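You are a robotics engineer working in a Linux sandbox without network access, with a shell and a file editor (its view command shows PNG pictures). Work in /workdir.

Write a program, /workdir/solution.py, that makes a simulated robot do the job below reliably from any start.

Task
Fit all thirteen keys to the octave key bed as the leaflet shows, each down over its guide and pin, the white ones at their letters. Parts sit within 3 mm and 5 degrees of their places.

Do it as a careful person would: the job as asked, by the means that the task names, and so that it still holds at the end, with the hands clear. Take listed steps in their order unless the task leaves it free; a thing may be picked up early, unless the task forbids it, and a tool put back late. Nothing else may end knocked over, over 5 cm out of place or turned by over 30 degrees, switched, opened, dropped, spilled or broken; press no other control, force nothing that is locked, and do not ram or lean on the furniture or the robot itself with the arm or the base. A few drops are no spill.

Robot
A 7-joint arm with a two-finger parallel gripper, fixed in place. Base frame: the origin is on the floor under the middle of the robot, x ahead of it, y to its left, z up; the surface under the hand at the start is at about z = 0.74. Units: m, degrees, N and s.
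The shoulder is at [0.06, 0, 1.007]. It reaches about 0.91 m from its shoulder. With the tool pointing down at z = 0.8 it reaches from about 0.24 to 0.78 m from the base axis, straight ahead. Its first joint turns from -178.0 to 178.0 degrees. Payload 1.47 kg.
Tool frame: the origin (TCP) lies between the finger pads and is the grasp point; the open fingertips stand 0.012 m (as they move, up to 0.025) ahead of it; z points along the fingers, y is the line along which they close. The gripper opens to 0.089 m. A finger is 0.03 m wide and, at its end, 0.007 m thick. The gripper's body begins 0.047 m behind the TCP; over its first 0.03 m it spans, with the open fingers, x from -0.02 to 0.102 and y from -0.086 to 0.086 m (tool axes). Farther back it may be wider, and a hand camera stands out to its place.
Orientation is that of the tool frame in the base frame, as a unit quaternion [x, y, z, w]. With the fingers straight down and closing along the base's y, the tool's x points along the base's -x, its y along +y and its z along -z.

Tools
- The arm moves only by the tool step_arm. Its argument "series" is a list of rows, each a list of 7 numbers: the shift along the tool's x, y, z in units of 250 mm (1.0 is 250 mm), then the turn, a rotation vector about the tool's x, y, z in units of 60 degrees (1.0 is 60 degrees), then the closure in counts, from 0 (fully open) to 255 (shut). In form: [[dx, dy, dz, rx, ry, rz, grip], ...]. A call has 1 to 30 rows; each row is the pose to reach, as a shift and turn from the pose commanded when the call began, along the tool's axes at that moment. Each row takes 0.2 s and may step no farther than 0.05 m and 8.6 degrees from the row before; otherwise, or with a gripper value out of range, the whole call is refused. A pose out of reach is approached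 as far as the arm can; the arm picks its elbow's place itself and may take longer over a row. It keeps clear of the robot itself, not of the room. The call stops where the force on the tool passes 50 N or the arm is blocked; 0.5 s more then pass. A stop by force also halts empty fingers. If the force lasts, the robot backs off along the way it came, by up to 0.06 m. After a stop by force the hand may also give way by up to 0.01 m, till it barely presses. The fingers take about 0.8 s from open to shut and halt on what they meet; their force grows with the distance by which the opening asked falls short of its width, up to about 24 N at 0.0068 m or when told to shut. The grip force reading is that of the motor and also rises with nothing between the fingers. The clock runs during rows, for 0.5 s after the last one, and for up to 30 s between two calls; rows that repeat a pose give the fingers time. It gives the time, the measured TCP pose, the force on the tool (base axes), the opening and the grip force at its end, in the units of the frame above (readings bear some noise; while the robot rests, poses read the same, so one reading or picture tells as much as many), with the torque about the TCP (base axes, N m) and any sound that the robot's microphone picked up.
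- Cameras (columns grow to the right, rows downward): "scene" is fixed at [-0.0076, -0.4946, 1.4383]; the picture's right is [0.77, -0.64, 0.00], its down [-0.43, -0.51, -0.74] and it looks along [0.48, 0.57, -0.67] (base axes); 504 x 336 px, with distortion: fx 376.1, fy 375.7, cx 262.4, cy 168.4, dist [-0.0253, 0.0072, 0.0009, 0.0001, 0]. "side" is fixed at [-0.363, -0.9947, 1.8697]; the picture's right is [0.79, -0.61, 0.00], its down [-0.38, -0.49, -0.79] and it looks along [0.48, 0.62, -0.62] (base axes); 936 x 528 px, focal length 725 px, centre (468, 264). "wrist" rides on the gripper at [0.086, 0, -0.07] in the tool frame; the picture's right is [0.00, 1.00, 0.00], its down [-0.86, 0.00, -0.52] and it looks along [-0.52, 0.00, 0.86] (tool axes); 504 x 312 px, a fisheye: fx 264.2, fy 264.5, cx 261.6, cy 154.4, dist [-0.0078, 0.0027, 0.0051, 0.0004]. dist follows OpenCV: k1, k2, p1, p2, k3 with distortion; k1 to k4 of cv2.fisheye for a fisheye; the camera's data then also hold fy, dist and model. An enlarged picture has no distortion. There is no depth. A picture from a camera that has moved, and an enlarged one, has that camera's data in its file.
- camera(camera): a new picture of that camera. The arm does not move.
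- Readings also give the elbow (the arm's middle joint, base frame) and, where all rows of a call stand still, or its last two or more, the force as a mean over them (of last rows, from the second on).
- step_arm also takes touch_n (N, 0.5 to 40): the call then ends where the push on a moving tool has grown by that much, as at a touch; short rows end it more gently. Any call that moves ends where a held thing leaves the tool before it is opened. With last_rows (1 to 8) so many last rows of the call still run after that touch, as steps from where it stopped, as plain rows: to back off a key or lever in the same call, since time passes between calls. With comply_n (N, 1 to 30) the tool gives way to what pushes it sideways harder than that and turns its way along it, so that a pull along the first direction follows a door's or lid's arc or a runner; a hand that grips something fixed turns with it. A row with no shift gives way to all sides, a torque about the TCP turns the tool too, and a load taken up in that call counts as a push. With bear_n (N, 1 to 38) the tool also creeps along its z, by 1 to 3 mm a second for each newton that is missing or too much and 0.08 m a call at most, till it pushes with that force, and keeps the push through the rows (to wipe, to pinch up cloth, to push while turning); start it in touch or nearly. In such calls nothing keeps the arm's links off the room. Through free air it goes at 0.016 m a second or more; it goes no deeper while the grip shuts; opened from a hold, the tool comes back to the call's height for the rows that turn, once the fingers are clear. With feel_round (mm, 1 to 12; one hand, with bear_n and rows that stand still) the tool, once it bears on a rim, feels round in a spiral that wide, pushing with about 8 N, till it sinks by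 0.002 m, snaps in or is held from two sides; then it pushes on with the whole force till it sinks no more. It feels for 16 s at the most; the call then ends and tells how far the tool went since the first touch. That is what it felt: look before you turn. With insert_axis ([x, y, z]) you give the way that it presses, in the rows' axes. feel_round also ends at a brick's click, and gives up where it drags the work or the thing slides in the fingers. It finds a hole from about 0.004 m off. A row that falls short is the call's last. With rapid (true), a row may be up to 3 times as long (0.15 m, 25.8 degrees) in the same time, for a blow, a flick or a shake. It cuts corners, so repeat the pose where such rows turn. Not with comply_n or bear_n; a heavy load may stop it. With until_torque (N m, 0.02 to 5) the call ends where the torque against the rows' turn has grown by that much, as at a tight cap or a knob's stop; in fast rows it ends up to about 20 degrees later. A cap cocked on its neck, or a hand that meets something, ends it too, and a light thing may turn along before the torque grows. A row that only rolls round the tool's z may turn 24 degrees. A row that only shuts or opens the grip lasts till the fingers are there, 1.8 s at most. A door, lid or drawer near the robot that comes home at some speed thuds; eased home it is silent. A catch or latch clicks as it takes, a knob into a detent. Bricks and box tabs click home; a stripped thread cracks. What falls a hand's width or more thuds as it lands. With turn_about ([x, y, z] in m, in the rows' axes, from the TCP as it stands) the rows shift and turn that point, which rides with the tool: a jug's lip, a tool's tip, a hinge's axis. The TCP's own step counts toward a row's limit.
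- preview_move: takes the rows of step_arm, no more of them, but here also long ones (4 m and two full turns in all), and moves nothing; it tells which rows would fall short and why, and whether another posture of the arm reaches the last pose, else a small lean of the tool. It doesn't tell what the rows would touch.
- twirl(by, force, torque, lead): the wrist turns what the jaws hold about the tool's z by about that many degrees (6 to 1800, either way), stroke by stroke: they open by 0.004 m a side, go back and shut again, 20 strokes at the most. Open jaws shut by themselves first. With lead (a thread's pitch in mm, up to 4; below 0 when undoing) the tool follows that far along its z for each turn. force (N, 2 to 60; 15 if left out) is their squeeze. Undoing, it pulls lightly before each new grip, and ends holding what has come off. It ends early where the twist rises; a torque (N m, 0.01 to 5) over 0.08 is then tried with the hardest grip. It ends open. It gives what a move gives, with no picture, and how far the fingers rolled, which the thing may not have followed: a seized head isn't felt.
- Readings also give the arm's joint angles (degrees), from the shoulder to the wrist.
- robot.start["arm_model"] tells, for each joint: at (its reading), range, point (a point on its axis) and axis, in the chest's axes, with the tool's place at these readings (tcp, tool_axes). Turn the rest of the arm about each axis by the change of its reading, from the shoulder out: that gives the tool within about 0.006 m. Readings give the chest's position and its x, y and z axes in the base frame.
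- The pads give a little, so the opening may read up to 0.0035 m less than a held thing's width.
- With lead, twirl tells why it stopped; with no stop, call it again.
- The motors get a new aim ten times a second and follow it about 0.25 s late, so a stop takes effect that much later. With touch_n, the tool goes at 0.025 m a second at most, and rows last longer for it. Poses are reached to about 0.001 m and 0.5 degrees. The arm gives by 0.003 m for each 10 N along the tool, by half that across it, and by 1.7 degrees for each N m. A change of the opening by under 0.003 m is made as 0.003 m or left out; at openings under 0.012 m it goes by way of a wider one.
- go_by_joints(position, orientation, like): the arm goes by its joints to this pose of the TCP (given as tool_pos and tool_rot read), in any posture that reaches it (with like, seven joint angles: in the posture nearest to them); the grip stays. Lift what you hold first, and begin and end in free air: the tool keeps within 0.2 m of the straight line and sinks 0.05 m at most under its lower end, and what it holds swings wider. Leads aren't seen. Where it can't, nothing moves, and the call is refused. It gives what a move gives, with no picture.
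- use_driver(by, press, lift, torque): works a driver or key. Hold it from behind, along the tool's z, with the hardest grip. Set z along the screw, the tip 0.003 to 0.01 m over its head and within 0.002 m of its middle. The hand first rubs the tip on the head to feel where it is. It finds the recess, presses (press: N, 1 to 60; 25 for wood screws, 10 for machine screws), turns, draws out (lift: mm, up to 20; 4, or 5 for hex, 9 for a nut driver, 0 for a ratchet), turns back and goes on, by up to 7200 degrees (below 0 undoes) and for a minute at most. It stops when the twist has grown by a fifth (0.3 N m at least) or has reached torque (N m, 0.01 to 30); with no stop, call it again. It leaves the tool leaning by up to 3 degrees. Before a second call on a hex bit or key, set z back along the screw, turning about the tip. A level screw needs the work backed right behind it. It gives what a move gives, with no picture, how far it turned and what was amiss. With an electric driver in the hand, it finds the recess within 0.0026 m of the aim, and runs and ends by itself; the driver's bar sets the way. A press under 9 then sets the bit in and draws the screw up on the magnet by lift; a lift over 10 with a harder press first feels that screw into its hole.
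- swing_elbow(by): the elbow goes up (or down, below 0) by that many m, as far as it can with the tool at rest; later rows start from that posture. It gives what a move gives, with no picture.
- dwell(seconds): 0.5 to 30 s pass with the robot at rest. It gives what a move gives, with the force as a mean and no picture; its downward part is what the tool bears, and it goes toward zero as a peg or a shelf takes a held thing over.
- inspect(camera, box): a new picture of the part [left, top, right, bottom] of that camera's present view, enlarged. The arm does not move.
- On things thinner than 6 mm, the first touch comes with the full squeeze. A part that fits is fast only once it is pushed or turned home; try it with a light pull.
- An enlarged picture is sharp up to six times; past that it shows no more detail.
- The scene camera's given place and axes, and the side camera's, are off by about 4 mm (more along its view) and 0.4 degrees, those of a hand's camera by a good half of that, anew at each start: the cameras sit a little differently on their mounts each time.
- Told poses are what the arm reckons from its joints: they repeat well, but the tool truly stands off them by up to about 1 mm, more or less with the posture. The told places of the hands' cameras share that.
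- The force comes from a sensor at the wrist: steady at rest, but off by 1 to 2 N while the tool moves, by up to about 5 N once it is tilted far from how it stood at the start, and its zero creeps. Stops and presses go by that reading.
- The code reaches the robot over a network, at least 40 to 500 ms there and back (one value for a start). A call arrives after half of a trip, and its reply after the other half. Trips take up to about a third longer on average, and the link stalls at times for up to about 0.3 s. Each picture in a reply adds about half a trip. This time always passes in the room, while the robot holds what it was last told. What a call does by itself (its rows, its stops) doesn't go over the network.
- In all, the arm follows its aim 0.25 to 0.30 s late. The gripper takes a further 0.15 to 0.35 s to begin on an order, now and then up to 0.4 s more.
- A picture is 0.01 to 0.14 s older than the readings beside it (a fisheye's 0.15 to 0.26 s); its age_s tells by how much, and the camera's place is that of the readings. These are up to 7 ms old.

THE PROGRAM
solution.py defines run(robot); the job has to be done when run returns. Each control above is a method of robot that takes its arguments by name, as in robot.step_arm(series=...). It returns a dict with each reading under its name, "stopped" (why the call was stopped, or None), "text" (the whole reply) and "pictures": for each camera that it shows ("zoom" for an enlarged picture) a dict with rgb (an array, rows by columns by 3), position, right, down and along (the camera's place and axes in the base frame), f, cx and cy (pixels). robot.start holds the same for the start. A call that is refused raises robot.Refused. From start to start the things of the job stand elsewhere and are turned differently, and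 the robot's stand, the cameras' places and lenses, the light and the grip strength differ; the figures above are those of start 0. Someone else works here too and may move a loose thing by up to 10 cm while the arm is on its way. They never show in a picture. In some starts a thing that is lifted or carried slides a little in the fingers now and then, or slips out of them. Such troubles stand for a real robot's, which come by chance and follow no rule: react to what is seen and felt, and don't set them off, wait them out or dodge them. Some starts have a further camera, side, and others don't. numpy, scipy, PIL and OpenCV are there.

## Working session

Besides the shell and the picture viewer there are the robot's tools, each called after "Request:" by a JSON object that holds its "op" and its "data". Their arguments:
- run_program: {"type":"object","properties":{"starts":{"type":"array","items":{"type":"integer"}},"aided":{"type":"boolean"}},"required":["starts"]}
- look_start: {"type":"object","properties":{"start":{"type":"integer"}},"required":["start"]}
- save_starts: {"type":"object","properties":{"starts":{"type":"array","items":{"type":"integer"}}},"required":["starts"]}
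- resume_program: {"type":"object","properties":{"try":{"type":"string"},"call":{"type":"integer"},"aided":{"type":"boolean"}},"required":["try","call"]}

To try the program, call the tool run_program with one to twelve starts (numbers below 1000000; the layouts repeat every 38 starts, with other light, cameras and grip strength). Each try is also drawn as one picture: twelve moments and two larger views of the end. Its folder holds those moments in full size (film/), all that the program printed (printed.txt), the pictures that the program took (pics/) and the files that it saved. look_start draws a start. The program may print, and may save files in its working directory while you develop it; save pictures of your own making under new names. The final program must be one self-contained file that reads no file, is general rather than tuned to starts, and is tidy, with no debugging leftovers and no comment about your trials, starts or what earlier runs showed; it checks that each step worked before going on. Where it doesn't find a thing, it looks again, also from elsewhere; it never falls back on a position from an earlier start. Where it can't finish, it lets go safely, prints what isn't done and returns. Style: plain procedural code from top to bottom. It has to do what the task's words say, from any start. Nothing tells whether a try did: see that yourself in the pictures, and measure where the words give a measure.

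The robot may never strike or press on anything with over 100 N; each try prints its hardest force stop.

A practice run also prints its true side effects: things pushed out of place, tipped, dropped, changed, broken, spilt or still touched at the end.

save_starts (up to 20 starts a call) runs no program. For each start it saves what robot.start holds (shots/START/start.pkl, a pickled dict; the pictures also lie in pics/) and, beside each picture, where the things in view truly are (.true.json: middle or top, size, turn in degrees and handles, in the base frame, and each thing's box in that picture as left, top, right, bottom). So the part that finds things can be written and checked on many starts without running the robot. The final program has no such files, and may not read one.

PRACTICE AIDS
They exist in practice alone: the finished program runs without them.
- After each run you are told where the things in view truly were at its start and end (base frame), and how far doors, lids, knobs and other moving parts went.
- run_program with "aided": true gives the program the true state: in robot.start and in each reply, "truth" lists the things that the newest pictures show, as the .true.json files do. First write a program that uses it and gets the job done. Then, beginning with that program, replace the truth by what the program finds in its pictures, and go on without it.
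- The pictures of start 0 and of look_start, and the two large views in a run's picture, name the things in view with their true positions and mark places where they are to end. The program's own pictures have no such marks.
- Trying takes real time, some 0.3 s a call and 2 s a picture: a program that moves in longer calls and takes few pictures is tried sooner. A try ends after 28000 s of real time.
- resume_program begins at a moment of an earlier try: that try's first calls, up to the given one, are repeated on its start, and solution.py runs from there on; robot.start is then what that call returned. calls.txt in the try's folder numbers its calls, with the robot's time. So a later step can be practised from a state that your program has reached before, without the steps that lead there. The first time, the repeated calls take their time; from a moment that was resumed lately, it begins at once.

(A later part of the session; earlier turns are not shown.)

```bash
cd /workdir && cat src/p3_arm.py src/p4_survey.py
```

```text
# ---------------------------------------------------------------- moving the arm

def call(control, **arguments):
    world["calls"] = world.get("calls", 0) + 1  #DBG
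    try:
        reply = getattr(world["robot"], control)(**arguments)
    except world["robot"].Refused as refusal:
        raise Trouble(f"{control} was refused: {refusal}") from refusal
    if "tool_pos" in reply:
        world["reading"] = reply
    return reply


def tool_now():
    pose = shift(*np.array(world["reading"]["tool_pos"]) * 1000)
    pose[:3, :3] = Rotation.from_quat(world["reading"]["tool_rot"]).as_matrix()
    return pose


def between(start, end, share):
    return start @ twist(untwist(inv(start) @ end) * share)


def follow(path, rest=1, **options):
    """Send the tool through these poses; returns whether it went all the way."""
    path = list(path) + [path[-1]] * rest
    for first in range(0, len(path), 30):
        part, start = path[first:first + 30], world["aim"]
        rows = [untwist(inv(start) @ pose) / (250, 250, 250, 60, 60, 60) for pose in part]
        reply = call("step_arm", series=[[*map(float, row), world["closure"]] for row in rows], **options)
        miss = untwist(inv(part[-1]) @ tool_now())
        log("follow", len(part), options, "miss", miss, "q", reply["joint angles"], "F", reply["contact_force"], reply["ft_torque"], "op", reply["opening"], reply["stopped"] or "", level=1 if reply["stopped"] or norm(miss) > 2 else 2)  #DBG
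        if set(reply) - _LOG["keys"]: log("TEXT", {k: reply[k] for k in set(reply) - _LOG["keys"]})  #DBG
        arrived = not reply["stopped"] and norm(miss[:3]) < 6 and norm(miss[3:]) < 3
        world["aim"] = part[-1] if arrived else tool_now()
        if "as much as was asked" in (reply["stopped"] or ""):
            way = (part[-1] - start)[:3, 3]
            world["aim"] = between(start, part[-1], (tool_now() - start)[:3, 3] @ way / (way @ way + 1e-9))
        if world["held"] and (opening_now() < 6 or "left the" in (reply["stopped"] or "")):
            back = (start - tool_now())[:3, 3]
            place = shift(*back * min(0.5, 40 / (norm(back) + 1))) @ tool_now() @ world["held"]["pose"]
            world["lost"], world["held"] = {"model": world["held"]["model"], "pose": place, "fell": True}, None
            raise Trouble("the key slipped out of the fingers")
        if not arrived:
            return False
    return True


def straight(goal, step=45.0, rest=1, **options):
    way = untwist(inv(world["aim"]) @ goal)
    count = int(max(norm(way[:3]) / step, norm(way[3:]) / 8)) + 1
    return follow([between(world["aim"], goal, (i + 1) / count) for i in range(count)], rest, **options)


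def set_opening(opening):
    world["closure"] = int(np.clip(round((FULL_OPENING - opening) / 0.348), 0, 255))


def move_fingers(opening):
    set_opening(opening)
    follow([world["aim"]], 2)


def to_polar(pose):
    """Radius and azimuth about the shoulder, height, two angles of lean, and the spin about the tool's axis."""
    offset = pose[:3, 3] - SHOULDER
    local = turn("z", -heading(offset)) @ pose @ turn("x", 180)
    lean = np.array([-local[1, 2], local[0, 2]])
    lean *= np.degrees(np.arctan2(norm(lean), local[2, 2])) / (norm(lean) + 1e-12)
    spin = heading((twist(np.r_[0, 0, 0, -lean, 0]) @ local)[:, 0])
    return np.r_[norm(offset[:2]), heading(offset), pose[2, 3], lean, spin]


def from_polar(polar):
    radius, azimuth, height, lean_x, lean_y, spin = polar
    return (shift(*SHOULDER[:2]) @ turn("z", azimuth) @ shift(radius, 0, height)
            @ twist((0, 0, 0, lean_x, lean_y, 0)) @ turn("z", spin) @ turn("x", 180))


def wrist_of(pose):
    """The wrist's centre, from the shoulder."""
    back = pose[:3, 3] - WRIST_BACK * pose[:3, 2] - SHOULDER
    across = back - (back @ pose[:3, 2]) * pose[:3, 2]
    return back - WRIST_SIDE * across / (norm(across) + 1e-9)


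def elbow_of(wrist):
    span = norm(wrist)
    along = min((span ** 2 + UPPER_ARM ** 2 - (ARM_SPAN - UPPER_ARM) ** 2) / (2 * span), UPPER_ARM)
    up = (0, 0, span ** 2) - wrist * wrist[2]
    return wrist * along / span + up / norm(up) * np.sqrt(max(UPPER_ARM ** 2 - along ** 2, 0))


def in_reach(pose, spare=12.0):
    """Whether the arm gets there, with the hand well bent against the forearm so that the wrist need not flip."""
    wrist = wrist_of(pose)
    if not (115 < norm(wrist) < ARM_SPAN - spare and norm(wrist[:2]) > 90 and norm((pose[:3, 3] - SHOULDER)[:2]) > 150):
        return False
    outward = wrist[:2] / norm(wrist[:2])
    forearm, hand = (heading((way[:2] @ outward, way[2])) for way in (wrist - elbow_of(wrist), pose[:3, 2]))
    return forearm - hand > 20 + 0.65 * spare


def forearm_points(pose):
    wrist = wrist_of(pose)
    return SHOULDER + np.linspace(wrist, elbow_of(wrist), 8)


def tall_things():
    leaflet = [] if world["leaflet"] is None else [placed_at(world["leaflet"], LEAFLET["solids"])]
    return joined(leaflet + ([] if world["wall"] is None else [world["wall"]]))


def room_for(pose, points, solids):
    """The least gap between the hand's points and the solids or the table; wall and leaflet count 12 mm nearer."""
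    points, tall = apply(pose, points), tall_things()
    low = points[points[:, 2] < world["table"] + 175]
    return min(gap(low, solids).min(initial=99), points[:, 2].min() - world["table"] - world["headroom"],
               gap(points, tall).min() - 12, gap(forearm_points(pose), tall).min() - 55)


def carried_points():
    points = hand_points(FULL_OPENING - 0.348 * world["closure"] if not world["held"] else opening_now())
    if world["held"]:
        points = np.vstack([points, apply(world["held"]["pose"], world["held"]["model"]["skin"])])
    return points


def polar_path(corners):
    path = []
    for start, end in zip(corners, corners[1:]):
        change = end - start
        length = norm((change[0], np.radians(change[1]) * max(start[0], end[0]), change[2]))
        angle = max(abs(change[1] + change[5]), abs(change[1]) / 2) + norm(change[3:5])
        count = int(max(length / 42, angle / 7.5)) + 1
        if length + angle > 0.01:
            path += [from_polar(start + change * (i + 1) / count) for i in range(count)]
    return path


def tool_at(joints):
    arm = world["arm"]
    pose = np.eye(4)
    for angle, point, axis in zip(np.subtract(joints, arm["at"]), 1000 * np.array(arm["point"]), np.array(arm["axis"])):
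        pose = pose @ shift(*point) @ twist(np.r_[0, 0, 0, angle * axis]) @ shift(*-point)
    tool = shift(*1000 * np.array(arm["tcp"]))
    tool[:3, :3] = np.transpose(arm["tool_axes"])
    return shift(z=SHOULDER[2]) @ pose @ tool


def mend_posture():
    """Bring the elbow back over the arm when it has wandered to a side, as far as the hand has room meanwhile."""
    joints, aim = np.array(world["reading"]["joint angles"]), world["aim"]
    if abs(joints[2]) < 25:
        return
    postures, here = [joints], tool_at(joints)
    for swivel in np.linspace(joints[2], 0, int(abs(joints[2]) / 6) + 2)[1:]:
        others = least_squares(lambda rest: untwist(inv(here) @ tool_at(np.insert(rest, 2, swivel))) * (1, 1, 1, 4, 4, 4),
                               np.delete(postures[-1], 2))
        if others.cost < 1 and abs(others.x[-1]) < 165:
            postures.append(np.insert(others.x, 2, swivel))
    points, solids = carried_points(), things(thin=True)
    for posture in postures[:2:-1]:
        way = [aim @ inv(here) @ tool_at(joints + share * (posture - joints)) for share in (0.25, 0.5, 0.75)]
        if min(room_for(pose, points, solids) - 0.3 * norm((pose - aim)[:3, 3]) for pose in way) > 15:
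            try:
                call("go_by_joints", position=(aim[:3, 3] / 1000).tolist(), like=posture.tolist(),
                     orientation=Rotation.from_matrix(aim[:3, :3]).as_quat().tolist())
                log("posture", joints, posture, world["reading"]["joint angles"], "dev", norm((way[1] - aim)[:3, 3]), untwist(inv(aim) @ tool_now()), world["reading"]["stopped"])  #DBG
                return
            except Trouble as refusal:
                log("NOTE refused", refusal)  #DBG
                return


def travel(goal):
    """Go to a pose in free air, round the leaflet and along the wall, without winding the wrist up."""
    mend_posture()
    start, end = to_polar(world["aim"]), to_polar(goal)
    wrist_turn = -world["reading"]["joint angles"][6]
    start[5] = wrist_turn + wrap(start[5] - wrist_turn)
    nearest = start[5] + wrap(end[5] - start[5])
    if abs(nearest) < 188 and abs(nearest - start[5]) < 45:
        end[5] = nearest
    points, solids = carried_points(), things(thin=True)
    needed = min(12.0, room_for(world["aim"], points, solids) - 1, room_for(goal, points, solids) - 1)
    routes = [[start, end]]
    for rise, pull in itertools.product((0, 40, 120), (0, 70, 160, 280)):
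        corners = [start.copy(), start.copy(), end.copy(), end.copy()]
        for corner in corners:
            corner[2] = max(start[2], end[2]) + rise
        for corner in corners[1:3]:
            corner[0] = min(corner[0], max(max(start[0], end[0]) - pull, 300))
        routes += [[start, *corners, end], [start, *corners[1:3], end]]
    for route in routes:
        path = polar_path(route) or [goal]
        if all(in_reach(pose, 4) and room_for(pose, points, solids) >= needed for pose in path[:-1]):
            break
    else:
        raise Trouble("no free way for the hand")
    log("travel", to_polar(goal), len(route), len(path))  #DBG
    if not follow(path, 2) and (world["reading"]["stopped"] or norm((tool_now() - goal)[:3, 3]) > 25 or not straight(goal, rest=3)):
        raise Trouble("the arm did not get where it was sent")
    log("  miss", untwist(inv(goal) @ tool_now()), world["reading"]["joint angles"])  #DBG
    world["aim"] = between(world["aim"], tool_now(), 0.3)


def rise(height):
    """Go straight up, or as nearly so as the arm's reach allows."""
    goal = shift(z=height) @ world["aim"]
    while not in_reach(goal, 5) and to_polar(goal)[0] > 400:
        goal = from_polar(to_polar(goal) - (3, 0, 0, 0, 0, 0))
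    straight(goal, 25)


# ---------------------------------------------------------------- looking

def hand_view(picture):
    """The tool's readings are noisy, so the camera's told place on the hand is a mean over the pictures."""
    world["mounts"].append(untwist(inv(tool_now()) @ told_pose(picture)))
    if len(world["mounts"]) < 25:
        world["mount"] = twist(np.mean(world["mounts"], 0))
    return make_view(picture)


def wide_look():
    return hand_view(call("camera", camera="wrist")["pictures"]["wrist"])


def close_look(points=None):
    """An enlarged picture of the hand camera: of these points, or of the middle of its view."""
    lens = world["lens"]
    size = np.array(lens["rgb"].shape[1::-1])
    low, high = np.array([lens["cx"] - 127, 2]), np.array([lens["cx"] + 127, 250])
    if points is not None:
        spots = project(lens, apply(inv(tool_now() @ world["mount"] @ world["eye"]), points))
        low, high = np.clip(spots.min(0) - 8, (60, 0), size - 120), np.clip(spots.max(0) + 8, 120, size - (60, 0))
    corners = [int(value) for value in (*low, *np.maximum(high, low + 40))]
    return hand_view(call("inspect", camera="wrist", box=corners)["pictures"]["zoom"])


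def viewpoint(target, distance, spin=0.0, pitch=31.0, roll=0.0):
    """A free pose that has the target a little over the middle of the picture, as near the wish as can be."""
    points, solids = carried_points(), things(thin=True)
    azimuth = heading(target - SHOULDER)
    changes = grid((0, -30, 30, -60, 60, -90, 90), (0, -15, 15, -30, 30), (0, -15, 15, -30, 30), (0, -40, 40))
    for change in sorted(changes, key=lambda change: norm(change * (0.4, 1, 1, 0.4))):
        pose = (shift(*target) @ turn("z", azimuth + spin + change[0]) @ turn("x", 180 + roll + change[2])
                @ turn("y", pitch + change[1]))
        sight = (pose @ world["mount"] @ turn("x", 7))[:3, 2]
        pose = shift(*(-sight * (distance + change[3]))) @ pose @ shift(*-world["mount"][:3, 3])
        if (in_reach(pose, 20) and norm(wrist_of(pose)) > 220 and norm(wrist_of(pose)[:2]) > 150
                and abs(to_polar(pose)[5]) < 160 and room_for(pose, points, solids) > 25):
            return pose
    return None


def look_from(target, distance, spin=0.0, pitch=31.0, roll=0.0):
    """Bring the camera to a viewpoint, if there is one that it can get to."""
    pose = viewpoint(np.array(target, float), distance, spin, pitch, roll)
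    if pose is None:
        return False
    try:
        travel(pose)
    except Trouble as trouble:
        log("look_from", trouble)  #DBG
        return False
    return True


# ---------------------------------------------------------------- getting to know the table

def locate_bed():
    """Find the felt in the scene picture, or else with the hand camera, and then the bed from above."""
    hints = [felt_place(make_view(world["robot"].start["pictures"]["scene"], False))]
    for azimuth in (None, 20, -15, 55):
        if azimuth is not None and look_from(apply(turn("z", azimuth), (430, 0, world["table"])), 480):
            hints = [felt_place(wide_look())]
        if hints[0] is None or not look_from(hints[0], 440):
            continue
        view = close_look()
        world["bed"] = find_bed(view, hints[0], 40)
        keep("bed", view, [(BED, world["bed"], joined([]))] if world["bed"] is not None else [])  #DBG
        if world["bed"] is not None:
            return
    raise Trouble("the key bed was not found")


def locate_leaflet_and_wall():
    """Until the leaflet is found, the hand stays higher than its top."""
    frame, views = table_frame(), []
    for ahead, aside in ((190, -150), (190, 110), (260, 0), (90, 0)):
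        place = apply(frame, (ahead, aside, 0))
        if look_from(place, 500, wrap(heading(frame[:, 0]) - heading(place - SHOULDER)), 42):
            views.append(wide_look())
        if len(views) > 1:
            world["leaflet"], world["wall"] = find_leaflet(views), find_wall(views)
        if world["leaflet"] is not None:
            break
    world["headroom"] = 0.0
    for view in views: keep("leaflet", view, [(LEAFLET, world["leaflet"], joined([]))] if world["leaflet"] is not None else [])  #DBG
    log("leaflet", world["leaflet"] is not None and untwist(world["leaflet"] @ shift(0, 96.5)), "wall", world["wall"] is not None and world["wall"][0, 2])  #DBG


def calibrate():
    """Find how the hand camera truly sits, and the table's height, from pictures of the bed."""
    sightings = []
    for spin, pitch, roll in ((0, 52, 0), (-75, 5, 0), (-30, 25, 24), (0, 5, 0), (30, 25, -24), (75, 5, 0), (100, 35, 0)):
        if not look_from(world["bed"][:3, 3] + (0, 0, 25), 290, spin, pitch, roll):
            continue
        view = close_look(apply(world["bed"], BED["corners"]))
        pose, support = fit_bed(view, world["bed"], 12)
        pose, support, count = refine(view, BED, pose, (5, 5, 5, 2, 2, 2), joined([]), (2, 1.5, 1.25, 1.25))
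        log("calibration view", support, count, untwist(inv(world["bed"]) @ pose))  #DBG
        keep("calib", view, [(BED, pose, joined([]))])  #DBG
        if support > 0.7 and count > 150:
            sightings.append((view["told"], apply(inv(view["camera"]) @ pose, BED["corners"])))
    if len(sightings) < 4:
        raise Trouble("the key bed was not seen well enough")

    def bed_at(values):
        return world["bed"] @ twist(values[6:])

    def misses(values):
        corners = apply(bed_at(values), BED["corners"])
        seen = [apply(told @ twist(values[:6]), points) - corners for told, points in sightings]
        return np.r_[np.ravel(seen) / 0.5, values[:6] / (4, 4, 4, 0.4, 0.4, 0.4)]

    values = least_squares(misses, np.zeros(12), loss="soft_l1").x
    log("eye", values[:6], "bed", untwist(bed_at(values)), "rms", 0.5 * np.sqrt(np.mean(misses(values)[:-6].reshape(-1, 24) ** 2, 1)))  #DBG
    world["eye"], world["bed"], world["doubt"] = twist(values[:6]), bed_at(values), 0.5
    world["table"] = world["bed"][2, 3]


def refind_bed():
    """Find the bed anew, after it was not where it had been."""
    pose = find_bed(close_look(), world["bed"][:3, 3], 120) if look_from(world["bed"][:3, 3], 440) else None
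    if pose is None:
        raise Trouble("the key bed was not found")
    world["bed"] = pose
    if look_from(pose[:3, 3], 290):
        world["bed"] = fit_bed(close_look(), pose, 6)[0]
    world["bed_lost"] = False


def forget(key):
    world["loose"] = [other for other in world["loose"] if other is not key]


def is_gone(view, key):
    """Whether the picture shows all of the key's place, and no key there."""
    corners, solids = apply(key["pose"], key["model"]["corners"]), things(key)
    if not in_frame(view["lens"], pixels(view, corners)).all() or blocked(
            corners, view["camera"][:3, 3], joined([view["hand"], view["held"]])).any():
        return False
    _, support, count = refine(view, key["model"], key["pose"], (2, 2, 2, 1, 1, 1), solids, (5, 3, 2, 1.5, 1.25))
    log("gone?", key["model"]["name"], support, count, level=2 if support > 0.6 else 1)  #DBG
    return count > 60 and support < 0.4


def overlap(key, other):
    return gap(apply(key["pose"], key["model"]["skin"] * (0.5, 1, 0.7) + (0, 0, 2)),
               placed_at(other["pose"], other["model"]["solids"])).min() < -0.5 or norm(
        (key["pose"] - other["pose"])[:3, 3]) < 8


def note_keys(view):
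    """Bring the list of loose keys up to date with this picture."""
    world["loose"] = [key for key in world["loose"] if not is_gone(view, key)]
    taken = [thing["model"] for thing in world["fitted"] + [world["held"]] if thing]
    found, odd = keys_in(view)
    found = [key for key in found if key["model"] is SHARP or not any(key["model"] is model for model in taken)]
    keep("keys", view, [(key["model"], key["pose"], joined([])) for key in found])  #DBG
    for key in found:
        rivals = [old for old in world["loose"] if overlap(key, old) or old["model"] is key["model"] is not SHARP]
        if not any(overlap(key, old) and (old["round"] == world["round"] or not is_upright(old["pose"]))
                   and old["score"] > key["score"] for old in rivals):
            for old in rivals:
                forget(old)
            world["loose"].append(key | {"round": world["round"]})
    world["ground"] += [key["pose"][:2, 3] for key in found if key["model"] is not SHARP]
    world["odd"] += odd
    log("keys", [(k["model"]["name"], round(k["score"], 2), *np.round(k["pose"][:2, 3]).astype(int).tolist(), round(heading(k["pose"][:, 0]))) for k in found])  #DBG


def keys_missing():
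    """How many of the keys that are not yet fitted or held have not been seen."""
    known = [thing["model"] for thing in world["loose"] + world["fitted"] + [world["held"]] if thing]
    return (sum(not any(model is white for model in known) for white in WHITES)
            + max(0, len(SHARP_X) - sum(model is SHARP for model in known)))


def look_over(place):
    set_opening(FULL_OPENING)
    if look_from(place, 400, wrap(heading(table_frame()[:, 0]) - heading(place - SHOULDER))):
        note_keys(close_look())


def survey(at_least=0):
    """Look over the table, place by place, until all keys are accounted for."""
    world["round"], world["odd"] = world["round"] + 1, []
    places = [(-130, -230), (140, -240), (140, 240), (-130, 230), (-190, 0), (270, 300), (270, -300),
              (0, -330), (0, 330), (110, 0), (-270, -180), (-270, 180)]
    for count, place in enumerate(apply(table_frame(), np.c_[places, np.zeros(len(places))])):
        if (count < at_least or keys_missing()) and norm((place - SHOULDER)[:2]) > 170:
            look_over(place)


def seat_at(model, pose):
    """The next seat to be filled, if this key sits in it."""
    seat = next((seat for seat in SEATS if not is_fitted(seat)), None)
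    if seat and seat["model"] is model:
        off = apply(inv(world["bed"] @ seat["pose"]) @ pose, model["corners"]) - model["corners"]
        if abs(off[:, :2]).max() < 3 and off[:, 2].max() < 9:
            return seat
    return None


def is_fitted(seat):
    return any(seat is other for other in world["fitted"])


def look_round(lost, place):
    """Look at a place from several sides for a key that lies there in any way; returns whether it was found."""
    set_opening(FULL_OPENING)
    model = lost["model"]
    hunches = [world["bed"] @ seat["pose"] for seat in SEATS if seat["model"] is model and not is_fitted(seat)][:1]
    hunches.append(lost["pose"])
    for last in (False, True):
        place = np.r_[place[:2], world["table"] + 20]
        views = [close_look() for pitch, roll in ((45, 0), (25, 28), (0, 0), (25, -28))
                 if look_from(place, 330, 0, pitch, roll)]
        score, pose = find_fallen(views, model, hunches)
        for view in views: keep("fallen", view, [(model, pose, things())] if pose is not None else [])  #DBG
        log("NOTE look round", model["name"], len(views), score, pose is not None and untwist(pose))  #DBG
        if score < (0.55 if last else 0.4):
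            return False
        if last or (score > 0.7 and norm((pose[:3, 3] - place)[:2]) < 70):
            break
        place, hunches = pose[:3, 3], hunches + [pose]
    low = apply(pose, model["corners"])[:, 2].min() - world["table"]
    if abs(low) < 4 and pose[2, 2] > 0.995:
        pose = on_table(*pose[:2, 3], heading(pose[:, 0]))
    if seat_at(model, pose):
        world["fitted"].append(seat_at(model, pose))
    else:
        world["loose"].append({"model": model, "pose": pose, "score": 1.0, "round": world["round"]})
    return True


def look_for(lost):
    """Find a key that is not where it was: first nearby, then all over the table."""
    model, place = lost["model"], np.r_[lost["pose"][:2, 3], world["table"]]
    world["round"] += 1
    rise(max(0.0, world["table"] + 190 - world["aim"][2, 3]))
    if not lost.get("fell"):
        look_over(place)
        if not keys_missing():
            return
    if look_round(lost, place):
        return
    survey()
    odd = [spot for light, spot in world["odd"] if light == (model is not SHARP)
           and on_known_table(spot[None], 120)[0] and gap(spot[None], things())[0] > 12]
    seen = [place]
    for spot in sorted(odd + [world["bed"][:3, 3]], key=lambda spot: norm(spot - place)):
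        if keys_missing() and len(seen) < 6 and min(norm(spot - other) for other in seen) > 60:
            look_round(lost, spot)
            seen.append(spot)
```

```bash
cd /workdir && cat src/p5_pick.py
```

```text
# ---------------------------------------------------------------- picking a key up

def grip_pose(model, along, depth, face=0, flip=0, pitch=0, lean=0):
    """The tool's pose in the key's frame, and the key's width between the fingers.

    The hand comes from above the key, or from the face that is turned so far from its top; the fingertips
    reach that deep past the face. Without a flip, the camera is on the side of the tail.
    """
    left, right = (-5.75, 5.75) if model is SHARP else (-11.3, 11.3) if along < -15 else TAILS[model["white"]]
    height = SHARP_HEIGHT if model is SHARP else KEY_HEIGHT
    width, thickness = (height, right - left) if face % 180 else (right - left, height)
    pose = (shift((left + right) / 2, along, height / 2) @ turn("y", face) @ shift(z=thickness / 2 - depth)
            @ turn("z", 90 + flip) @ turn("x", 180) @ turn("y", pitch) @ turn("x", lean) @ shift(z=-tip_depth(width)))
    return pose, width


def next_grip(model, rest):
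    """How a key that rests in this way is best taken: for its seat, to lay it upright, or to stand it on end."""
    if rest == UPRIGHT:
        return grip_pose(model, *((-18, 18) if model is SHARP else (-48, 8)))[0]
    return grip_pose(model, 15, 8 if rest == ON_END else -2, 90 * (rest - 1), 180, 40)[0]


@functools.lru_cache(maxsize=None)
def grips(sharp):
    """The ways to take a key, the best first: (cost, how it can then be set down, the arguments of grip_pose)."""
    ways = []
    for face in (0, 90, 180, 270):
        places = ({-18: 0, -27: 1, -8: 1, 3: 3, 15: 12, -36: 12} if sharp else
                  {-48: 0, -54: 1, -60: 2, -36: 12, -8: 12, 15: 13, 38: 16, 58: 20})
        if face:
            places = {3: 0, 15: 1, -12: 2, -30: 6} if sharp else {-8: 0, 15: 1, 38: 4, 58: 10, -48: 25}
        depths, leans = ((18, 12, 6), spread(21, 7)) if sharp and face % 180 == 0 else ((8, 3, -2), spread(14, 7))
        for along, depth, flip, pitch, lean in itertools.product(places, depths, (0, 180), spread(50, 10), leans):
            bite = depth + 15 * abs(np.sin(np.radians(pitch))) - abs(lean) / 5
            rest = UPRIGHT if not face else ON_END if (pitch if flip else -pitch) >= 40 else 1 + face // 90
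            cost = (places[along] + 10 * (flip > 0) + (pitch != 0) * 8 + abs(pitch) / 3 + (lean != 0) * 10
                    + abs(lean) * 1.2 + 1.2 * (depths[0] - depth) + 60 * min(rest, 2))
            if bite > 5:
                ways.append((cost, rest, along, depth, face, flip, pitch, lean))
    return sorted(ways)


def can_rest(model, grip, width, rest):
    """Whether a key that is gripped so can be set down in that way, with the hand above the table."""
    tool = resting(model, rest) @ grip
    return tool[2, 2] < -0.57 and apply(tool, hand_points(width))[:, 2].min() > 0.5


def spin_is_fine(pose):
    """A stretched arm cannot make up with its elbow for the wrist's dead angle."""
    return abs(to_polar(pose)[5]) < 166 or (norm(wrist_of(pose)) < 590 and pose[2, 2] < -0.95)


def plan_grip(key, limit=999, without=None):
    """The best grip that is in reach and has room: (cost, tool pose in the key's frame, width, opening), or None."""
    solids, model, best = things(without or key, thin=True), key["model"], None
    for cost, rest, *way in grips(model is SHARP):
        if cost >= (best[0] if best else limit):
            break
        grip, width = grip_pose(model, *way)
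        pose, lean = key["pose"] @ grip, abs(way[-1])
        tips = apply(pose, grid((-15, 15), (-width / 2 - 5, width / 2 + 5), (tip_depth(width) - 1,)))
        if pose[2, 2] > -0.57 or gap(tips, solids).min() < 0.5 or tips[:, 2].min() < world["table"] + 1:
            continue
        if not (in_reach(pose) and in_reach(shift(z=60) @ pose, 6) and spin_is_fine(pose)
                and can_rest(model, grip_pose(model, *way[:-1])[0], width, rest)
                and gap(apply(grip, BODY_POINTS), model["solids"]).min() > 6):
            continue
        for slack, penalty in ((5.0, 0), (3.5, 1), (2.2, 6)):
            opening = width / np.cos(np.radians(lean)) + 2 * slack + lean / 7
            points = hand_points(opening)
            if (not best or cost + penalty < best[0]) and all(
                    room_for(shift(z=height) @ pose, points, solids) > slack / 2.5 for height in (0, 12, 30, 60)):
                best = cost + penalty, grip, width, opening
    return best


def clear_height(key, pose):
    """How far over a grip pose the fingers are well above the key."""
    top = apply(key["pose"], key["model"]["corners"])[:, 2].max()
    return max(42.0, top + 16 - apply(pose, hand_points(30))[:, 2].min())


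def pose_over(pose, height, points):
    """A free pose that far over a grip pose, drawn in as much as reach and room demand."""
    solids = things(thin=True)
    for pull in sorted(range(-60, 130, 6), key=abs):
        over = from_polar(to_polar(pose) + (-pull, 0, height, 0, 0, 0))
        if in_reach(over, 8) and room_for(over, points, solids) > 3:
            return over
    raise Trouble("no room over the key")


def lose(key, reason, fell=False):
    forget(key)
    world["lost"] = key | {"fell": fell or not is_upright(key["pose"])}
    raise Trouble(reason)


def confirm(key):
    """Look at the key from where the hand is; returns whether it still lies, and points, as was thought."""
    model, solids = key["model"], things(key)
    view = close_look(apply(key["pose"], model["corners"] * (2.5, 1.2, 1)))
    if is_upright(key["pose"]):
        fits = [fit_key(view, model, key["pose"] @ turn("z", way), 18, solids, False)
                for way in ((0, 180) if model is SHARP else (0,))]
        fits = [(pose, score, hole_seen(view, model, pose)) for pose, score in fits]
        pose, score, hole = max(fits, key=lambda fit: fit[1] + 0.5 * fit[2])
        log("confirm", model["name"], [np.round(fit[1:], 2) for fit in fits], untwist(inv(key["pose"]) @ pose))  #DBG
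        found = score > 0.55 and score + 0.5 * hole > 0.88
    else:
        pose, _ = search(view, model, key["pose"], grid(*[spread(3, 1)] * 3, (0,), (0,), (0,)), 1.0, solids)
        pose, score, _ = refine(view, model, pose, (1.5, 1.5, 1.5, 0.7, 0.7, 0.7), solids, (5, 4, 3, 2, 1.5, 1.25))
        log("confirm fallen", model["name"], score, untwist(inv(key["pose"]) @ pose))  #DBG
        sight = pose[:3, 3] - view["camera"][:3, 3]
        pose = shift(*sight * np.clip((key["pose"][2, 3] - pose[2, 3]) / sight[2], -0.03, 0.03)) @ pose
        found = score > 0.45
    keep("confirm", view, [(model, pose, solids)])  #DBG
    if not found:
        lose(key, "the key is not where it was")
    turned = norm(untwist(inv(key["pose"]) @ pose)[3:])
    key["pose"] = pose
    return turned < 20


def take(key):
    """Grip a loose key and lift it."""
    for _ in range(3):
        plan = plan_grip(key)
        if not plan:
            raise Trouble("no way to grip the key")
        _, grip, width, opening = plan
        log("grip", key["model"]["name"], plan[0], untwist(grip), opening)  #DBG
        set_opening(opening)
        pose = key["pose"] @ grip
        travel(pose_over(pose, max(85.0, clear_height(key, pose)), hand_points(opening)))
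        if confirm(key):
            break
    else:
        lose(key, "the key was not seen for sure", True)
    _, grip, width, opening = plan_grip(key, plan[0] + 15) or plan
    pose = key["pose"] @ grip
    set_opening(opening)
    travel(pose_over(pose, clear_height(key, pose), hand_points(opening)))
    if not straight(shift(z=clear_height(key, pose) - 8) @ pose, rest=0) or not straight(pose, 14, touch_n=3):
        log("touch on the way down", untwist(inv(pose) @ tool_now()))  #DBG
        if norm((tool_now() - pose)[:3, 3]) > 3.5:
            rise(70)
            lose(key, "the fingers met something on the way to the key")
        straight(shift(z=0.8) @ tool_now())
    move_fingers(0)
    log("gripped", opening_now(), width, world["reading"]["gripper_force"], untwist(inv(pose) @ tool_now()))  #DBG
    aslant = 1 - abs(grip[:3, 1]).max()
    if not -2.0 < opening_now() - width < 1.6 + 22 * np.sqrt(aslant):
        move_fingers(opening)
        rise(70)
        lose(key, "the fingers did not close on the key")
    forget(key)
    in_hand = inv(between(world["aim"], tool_now(), 0.6)) @ key["pose"]
    world["held"] = {"model": key["model"], "pose": between_pads(in_hand, grip, width)}
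    rise(CARRY_Z)


def pad_frame(in_hand):
    """The key's frame, turned about its length so that x runs from pad to pad and z towards the hand."""
    frames = [turn("y", face) for face in (0, 90, 180, 270)]
    return max(frames, key=lambda frame: abs((in_hand @ frame)[1, 0]) - 0.3 * (in_hand @ frame)[2, 2])


def between_pads(pose, grip, width):
    """A key's pose in the hand after the pads have centred it and, as the opening tells, squared it to their faces."""
    tips = apply(grip, (0, 0, tip_depth(width)))
    across, middle = (pose @ pad_frame(pose))[:3, 0], apply(pose, tips)
    square = np.degrees(np.cross(across, (0, np.sign(across[1]), 0))) * (opening_now() < width + 0.7)
    return shift(*middle * (1, 0, 1)) @ twist(np.r_[0, 0, 0, square]) @ shift(*-middle) @ pose


def look_in_hand(view, solids):
    """Fit the held key in this picture and note its pose in the hand; returns the fit's score.

    One picture tells little about depth, so the known depth and pitch are kept unless the key has slid.
    """
    held = world["held"]
    frame = pad_frame(held["pose"])
    model, start = in_frame_of(frame, held["model"]), view["tool"] @ held["pose"] @ frame
    firm, free, reaches = (0.5, 0.7, 0.08, 0.06, 0.2, 0.5), (0.5, 3, 2, 3, 0.2, 0.5), (5, 4, 3, 2, 1.5, 1.25)
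    pose, support, count = refine(view, model, start, firm, solids, reaches)
    loose = [refine(view, model, pose, free, solids)]
    log("in hand", model["name"], support, count, untwist(inv(start) @ pose), "free", loose[0][1], untwist(inv(pose) @ loose[0][0]))  #DBG
    if support < max(0.65, loose[0][1] - 0.2) or abs(untwist(inv(start) @ pose)[1]) > 1.0:
        pivot = apply(inv(held["pose"] @ frame), (0, 0, 20))
        twists = grid(spread(0.6, 0.6), spread(9, 1), spread(5, 1), spread(2, 1), (0,), (0,))
        for angle, drop in itertools.product((0, 4, 8, 13, *range(-4, -45, -4)), (0, 10)):
            guess = start @ shift(*pivot - (0, 0, drop)) @ turn("x", angle) @ shift(*-pivot)
            loose.append(refine(view, model, search(view, model, guess, twists, 0.9, solids)[0], free, solids, reaches))
        pose, support, _ = max(loose, key=lambda fit: fit[1] * min(1, fit[2] / 50)
                               - 0.003 * norm(untwist(inv(start) @ fit[0])))
        log("SLID", support, untwist(inv(start) @ pose))  #DBG
    if support > 0.55:
        held["pose"] = inv(view["tool"]) @ pose @ inv(frame)
        view["held"] = placed_at(pose, model["solids"])
    return support


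def look_at_hand():
    return close_look(apply(tool_now(), grid((-22, 90), (-42, 42), (22,))))


def grip_suits_bed():
    """Whether the key sits in the fingers so that it can go into its seat."""
    model = world["held"]["model"]
    tips = inv(world["held"]["pose"]) @ shift(z=tip_depth(opening_now()))
    tilt = np.degrees(np.arccos(np.clip(-tips[2, 2], -1, 1)))
    along = (-32, 10) if model is SHARP else (-64, -44)
    heights = (7, 18) if model is SHARP else (9, 16)
    return (tips[1, 0] > 0 and tilt < 7 and opening_now() < 2 * model["corners"][:, 0].max() + 0.8
            and along[0] < tips[1, 3] < along[1] and heights[0] < tips[2, 3] < heights[1])


# ---------------------------------------------------------------- setting a key down, and pushing one free

def free_spot(rest):
    """A pose on the table, among the keys' old places, for the held key to rest in and to be taken from."""
    held = world["held"]
    model, solids = held["model"], things(thin=True)
    centre, here = world["bed"][:3, 3], tool_now()[:3, 3]
    places = grid(spread(360, 20), spread(360, 20), (10,)) + centre
    places = places[on_known_table(places) & (gap(places, solids) > 22)]
    places = [place for place in places if all(norm(place - other) > 90 for other in world["avoid"])]
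    places.sort(key=lambda place: norm(place - centre) + 0.3 * norm(place - here) - 2 * min(gap(place[None], solids)[0], 60))
    now, later = hand_points(opening_now() + 10), hand_points(42)
    for margin in (25, 12, 5):
        for place, angle in itertools.product(places, (0, 45, -45, 90, -90, 135, -135, 180)):
            pose = on_table(*place[:2], heading(place - SHOULDER) + angle - 90) @ resting(model, rest)
            tools = ((pose @ inv(held["pose"]), now), (pose @ next_grip(model, rest), later))
            if not all(in_reach(shift(z=height) @ tool, 20) and to_polar(tool)[0] > 280 and abs(to_polar(tool)[5]) < 145
                       for tool, _ in tools for height in (0, CARRY_Z)):
                continue
            skin = apply(pose, model["skin"])
            if (gap(skin, joined([solids, tall_things()])).min() > margin and on_known_table(skin, 25).all()
                    and all(room_for(shift(z=6) @ tool, points, solids) > 4
                            and room_for(shift(z=80) @ tool, points, solids) > 12 for tool, points in tools)):
                return pose
    return None


def lay_down():
    """Set the held key down on a free place of the table, upright if the grip allows it, and let go of it."""
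    held = world["held"]
    model = held["model"]
    for rest in range(len(RESTS)):
        spot = free_spot(rest) if can_rest(model, inv(held["pose"]), opening_now(), rest) else None
        if spot is not None:
            break
    else:
        raise Trouble("no free place to set the key down")
    log("lay down at", rest, untwist(spot))  #DBG
    travel(shift(z=CARRY_Z) @ spot @ inv(held["pose"]))
    view = look_at_hand()
    look_in_hand(view, things())
    keep("laying", view, [(model, view["tool"] @ held["pose"], joined([]))])  #DBG
    if not can_rest(model, inv(held["pose"]), opening_now(), rest):
        raise Trouble("the key has turned in the fingers")
    straight(shift(z=CARRY_Z - 15) @ spot @ inv(held["pose"]), rest=0)
    straight(shift(z=-9) @ spot @ inv(held["pose"]), 10, touch_n=3 if rest == ON_END else 6)
    off = (tool_now() @ held["pose"] - spot)[:3, 3]
    log("laid", off)  #DBG
    if off[2] > 15:
        world["avoid"].append(spot[:3, 3])
        rise(60)
        raise Trouble("something lies where the key was to be set down")
    world["held"] = None
    move_fingers(opening_now() + 10)
    key = {"model": model, "pose": shift(*off[:2]) @ spot, "score": 1.0, "round": world["round"]}
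    world["loose"].append(key)
    rise(max(70.0, clear_height(key, world["aim"])))


def pushing_poses(key, frame, sideways):
    """Tool poses 6 mm behind a key, to push it along the frame's y: with the fingers apart if sideways, else shut."""
    points = hand_points(44 * sideways)
    solids = placed_at(key["pose"], key["model"]["solids"])
    skin = apply(inv(frame) @ key["pose"], key["model"]["skin"])
    rear = skin[skin[:, 1] < skin[:, 1].min() + (12 if sideways else 3)]
    middle = (rear.min(0) + rear.max(0)) / 2
    turns = [(spin, pitch) for pitch in (0, 15, -15, 30, -30, 45, -45) for spin in (90, -90)]
    for (spin, pitch), aside in itertools.product(turns if sideways else [(0, 0), (180, 0)] + turns,
                                                  (0, -20, 20) if sideways else (0, -4, 4, -8, 8)):
        pose = turn("z", spin) @ turn("x", 180) @ turn("y", pitch) @ shift(z=-tip_depth(44 * sideways))
        pose = frame @ shift(middle[0] + aside, -130, rear[:, 2].min() + 5 - apply(pose, points)[:, 2].min()) @ pose
        for _ in range(12):
            pose = shift(*frame[:3, 1] * gap(apply(pose, points), solids).min()) @ pose
        if gap(apply(pose, points[points[:, 2] > 5]), solids).min() < 1:
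            yield shift(*-6 * frame[:3, 1]) @ pose


def plan_push(key):
    """A push that brings a wedged or far key where it can be gripped: (first tool pose, way, opening), or None."""
    model, solids = key["model"], things(key, thin=True)
    level = on_table(*apply(key["pose"], model["corners"].mean(0))[:2], heading(key["pose"][:, 1]) - 90)
    skin, limit = apply(key["pose"], model["skin"]), 25 if is_upright(key["pose"]) else 150
    for side, length in itertools.product((0, 180, 90, 270), range(30, 171, 20)):
        frame, sideways = level @ turn("z", side), side % 180 > 0
        way, points = length * frame[:3, 1], hand_points(44 * sideways)
        swept = np.vstack([skin + share * way for share in np.linspace(0.2, 1, 5)])
        if (gap(swept, joined([solids, tall_things()])).min() < -1.2 or not on_known_table(skin + way, 70).all()
                or not plan_grip(key | {"pose": shift(*way - 12 * frame[:3, 1]) @ key["pose"]}, limit, key)):
            continue
        for start in pushing_poses(key, frame, sideways):
            poses = [shift(*share * way) @ start for share in np.linspace(0, 1, 7)]
            poses += [shift(z=height) @ pose for pose in (poses[0], poses[-1]) for height in (20, 50)]
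            if all(in_reach(pose) and spin_is_fine(pose) and room_for(pose, points, solids) > 1 for pose in poses):
                return start, way, 44 * sideways
    return None


def push_free(key):
    """Push a key that cannot be gripped where it lies to a better place."""
    plan = plan_push(key)
    if not plan:
        lose(key, "no way to grip the key", True)
    start, way, opening = plan
    log("NOTE push", untwist(start), way, opening)  #DBG
    set_opening(opening)
    travel(pose_over(start, clear_height(key, start), hand_points(opening)))
    if straight(shift(z=clear_height(key, start) - 8) @ start, rest=0) and straight(start, 14, touch_n=3):
        straight(shift(*way) @ start, 14, touch_n=6)
        straight(shift(*-4 * way / norm(way)) @ world["aim"])
    rise(70)
    forget(key)
    world["lost"] = key | {"pose": shift(*way) @ key["pose"], "fell": not is_upright(key["pose"])}
```

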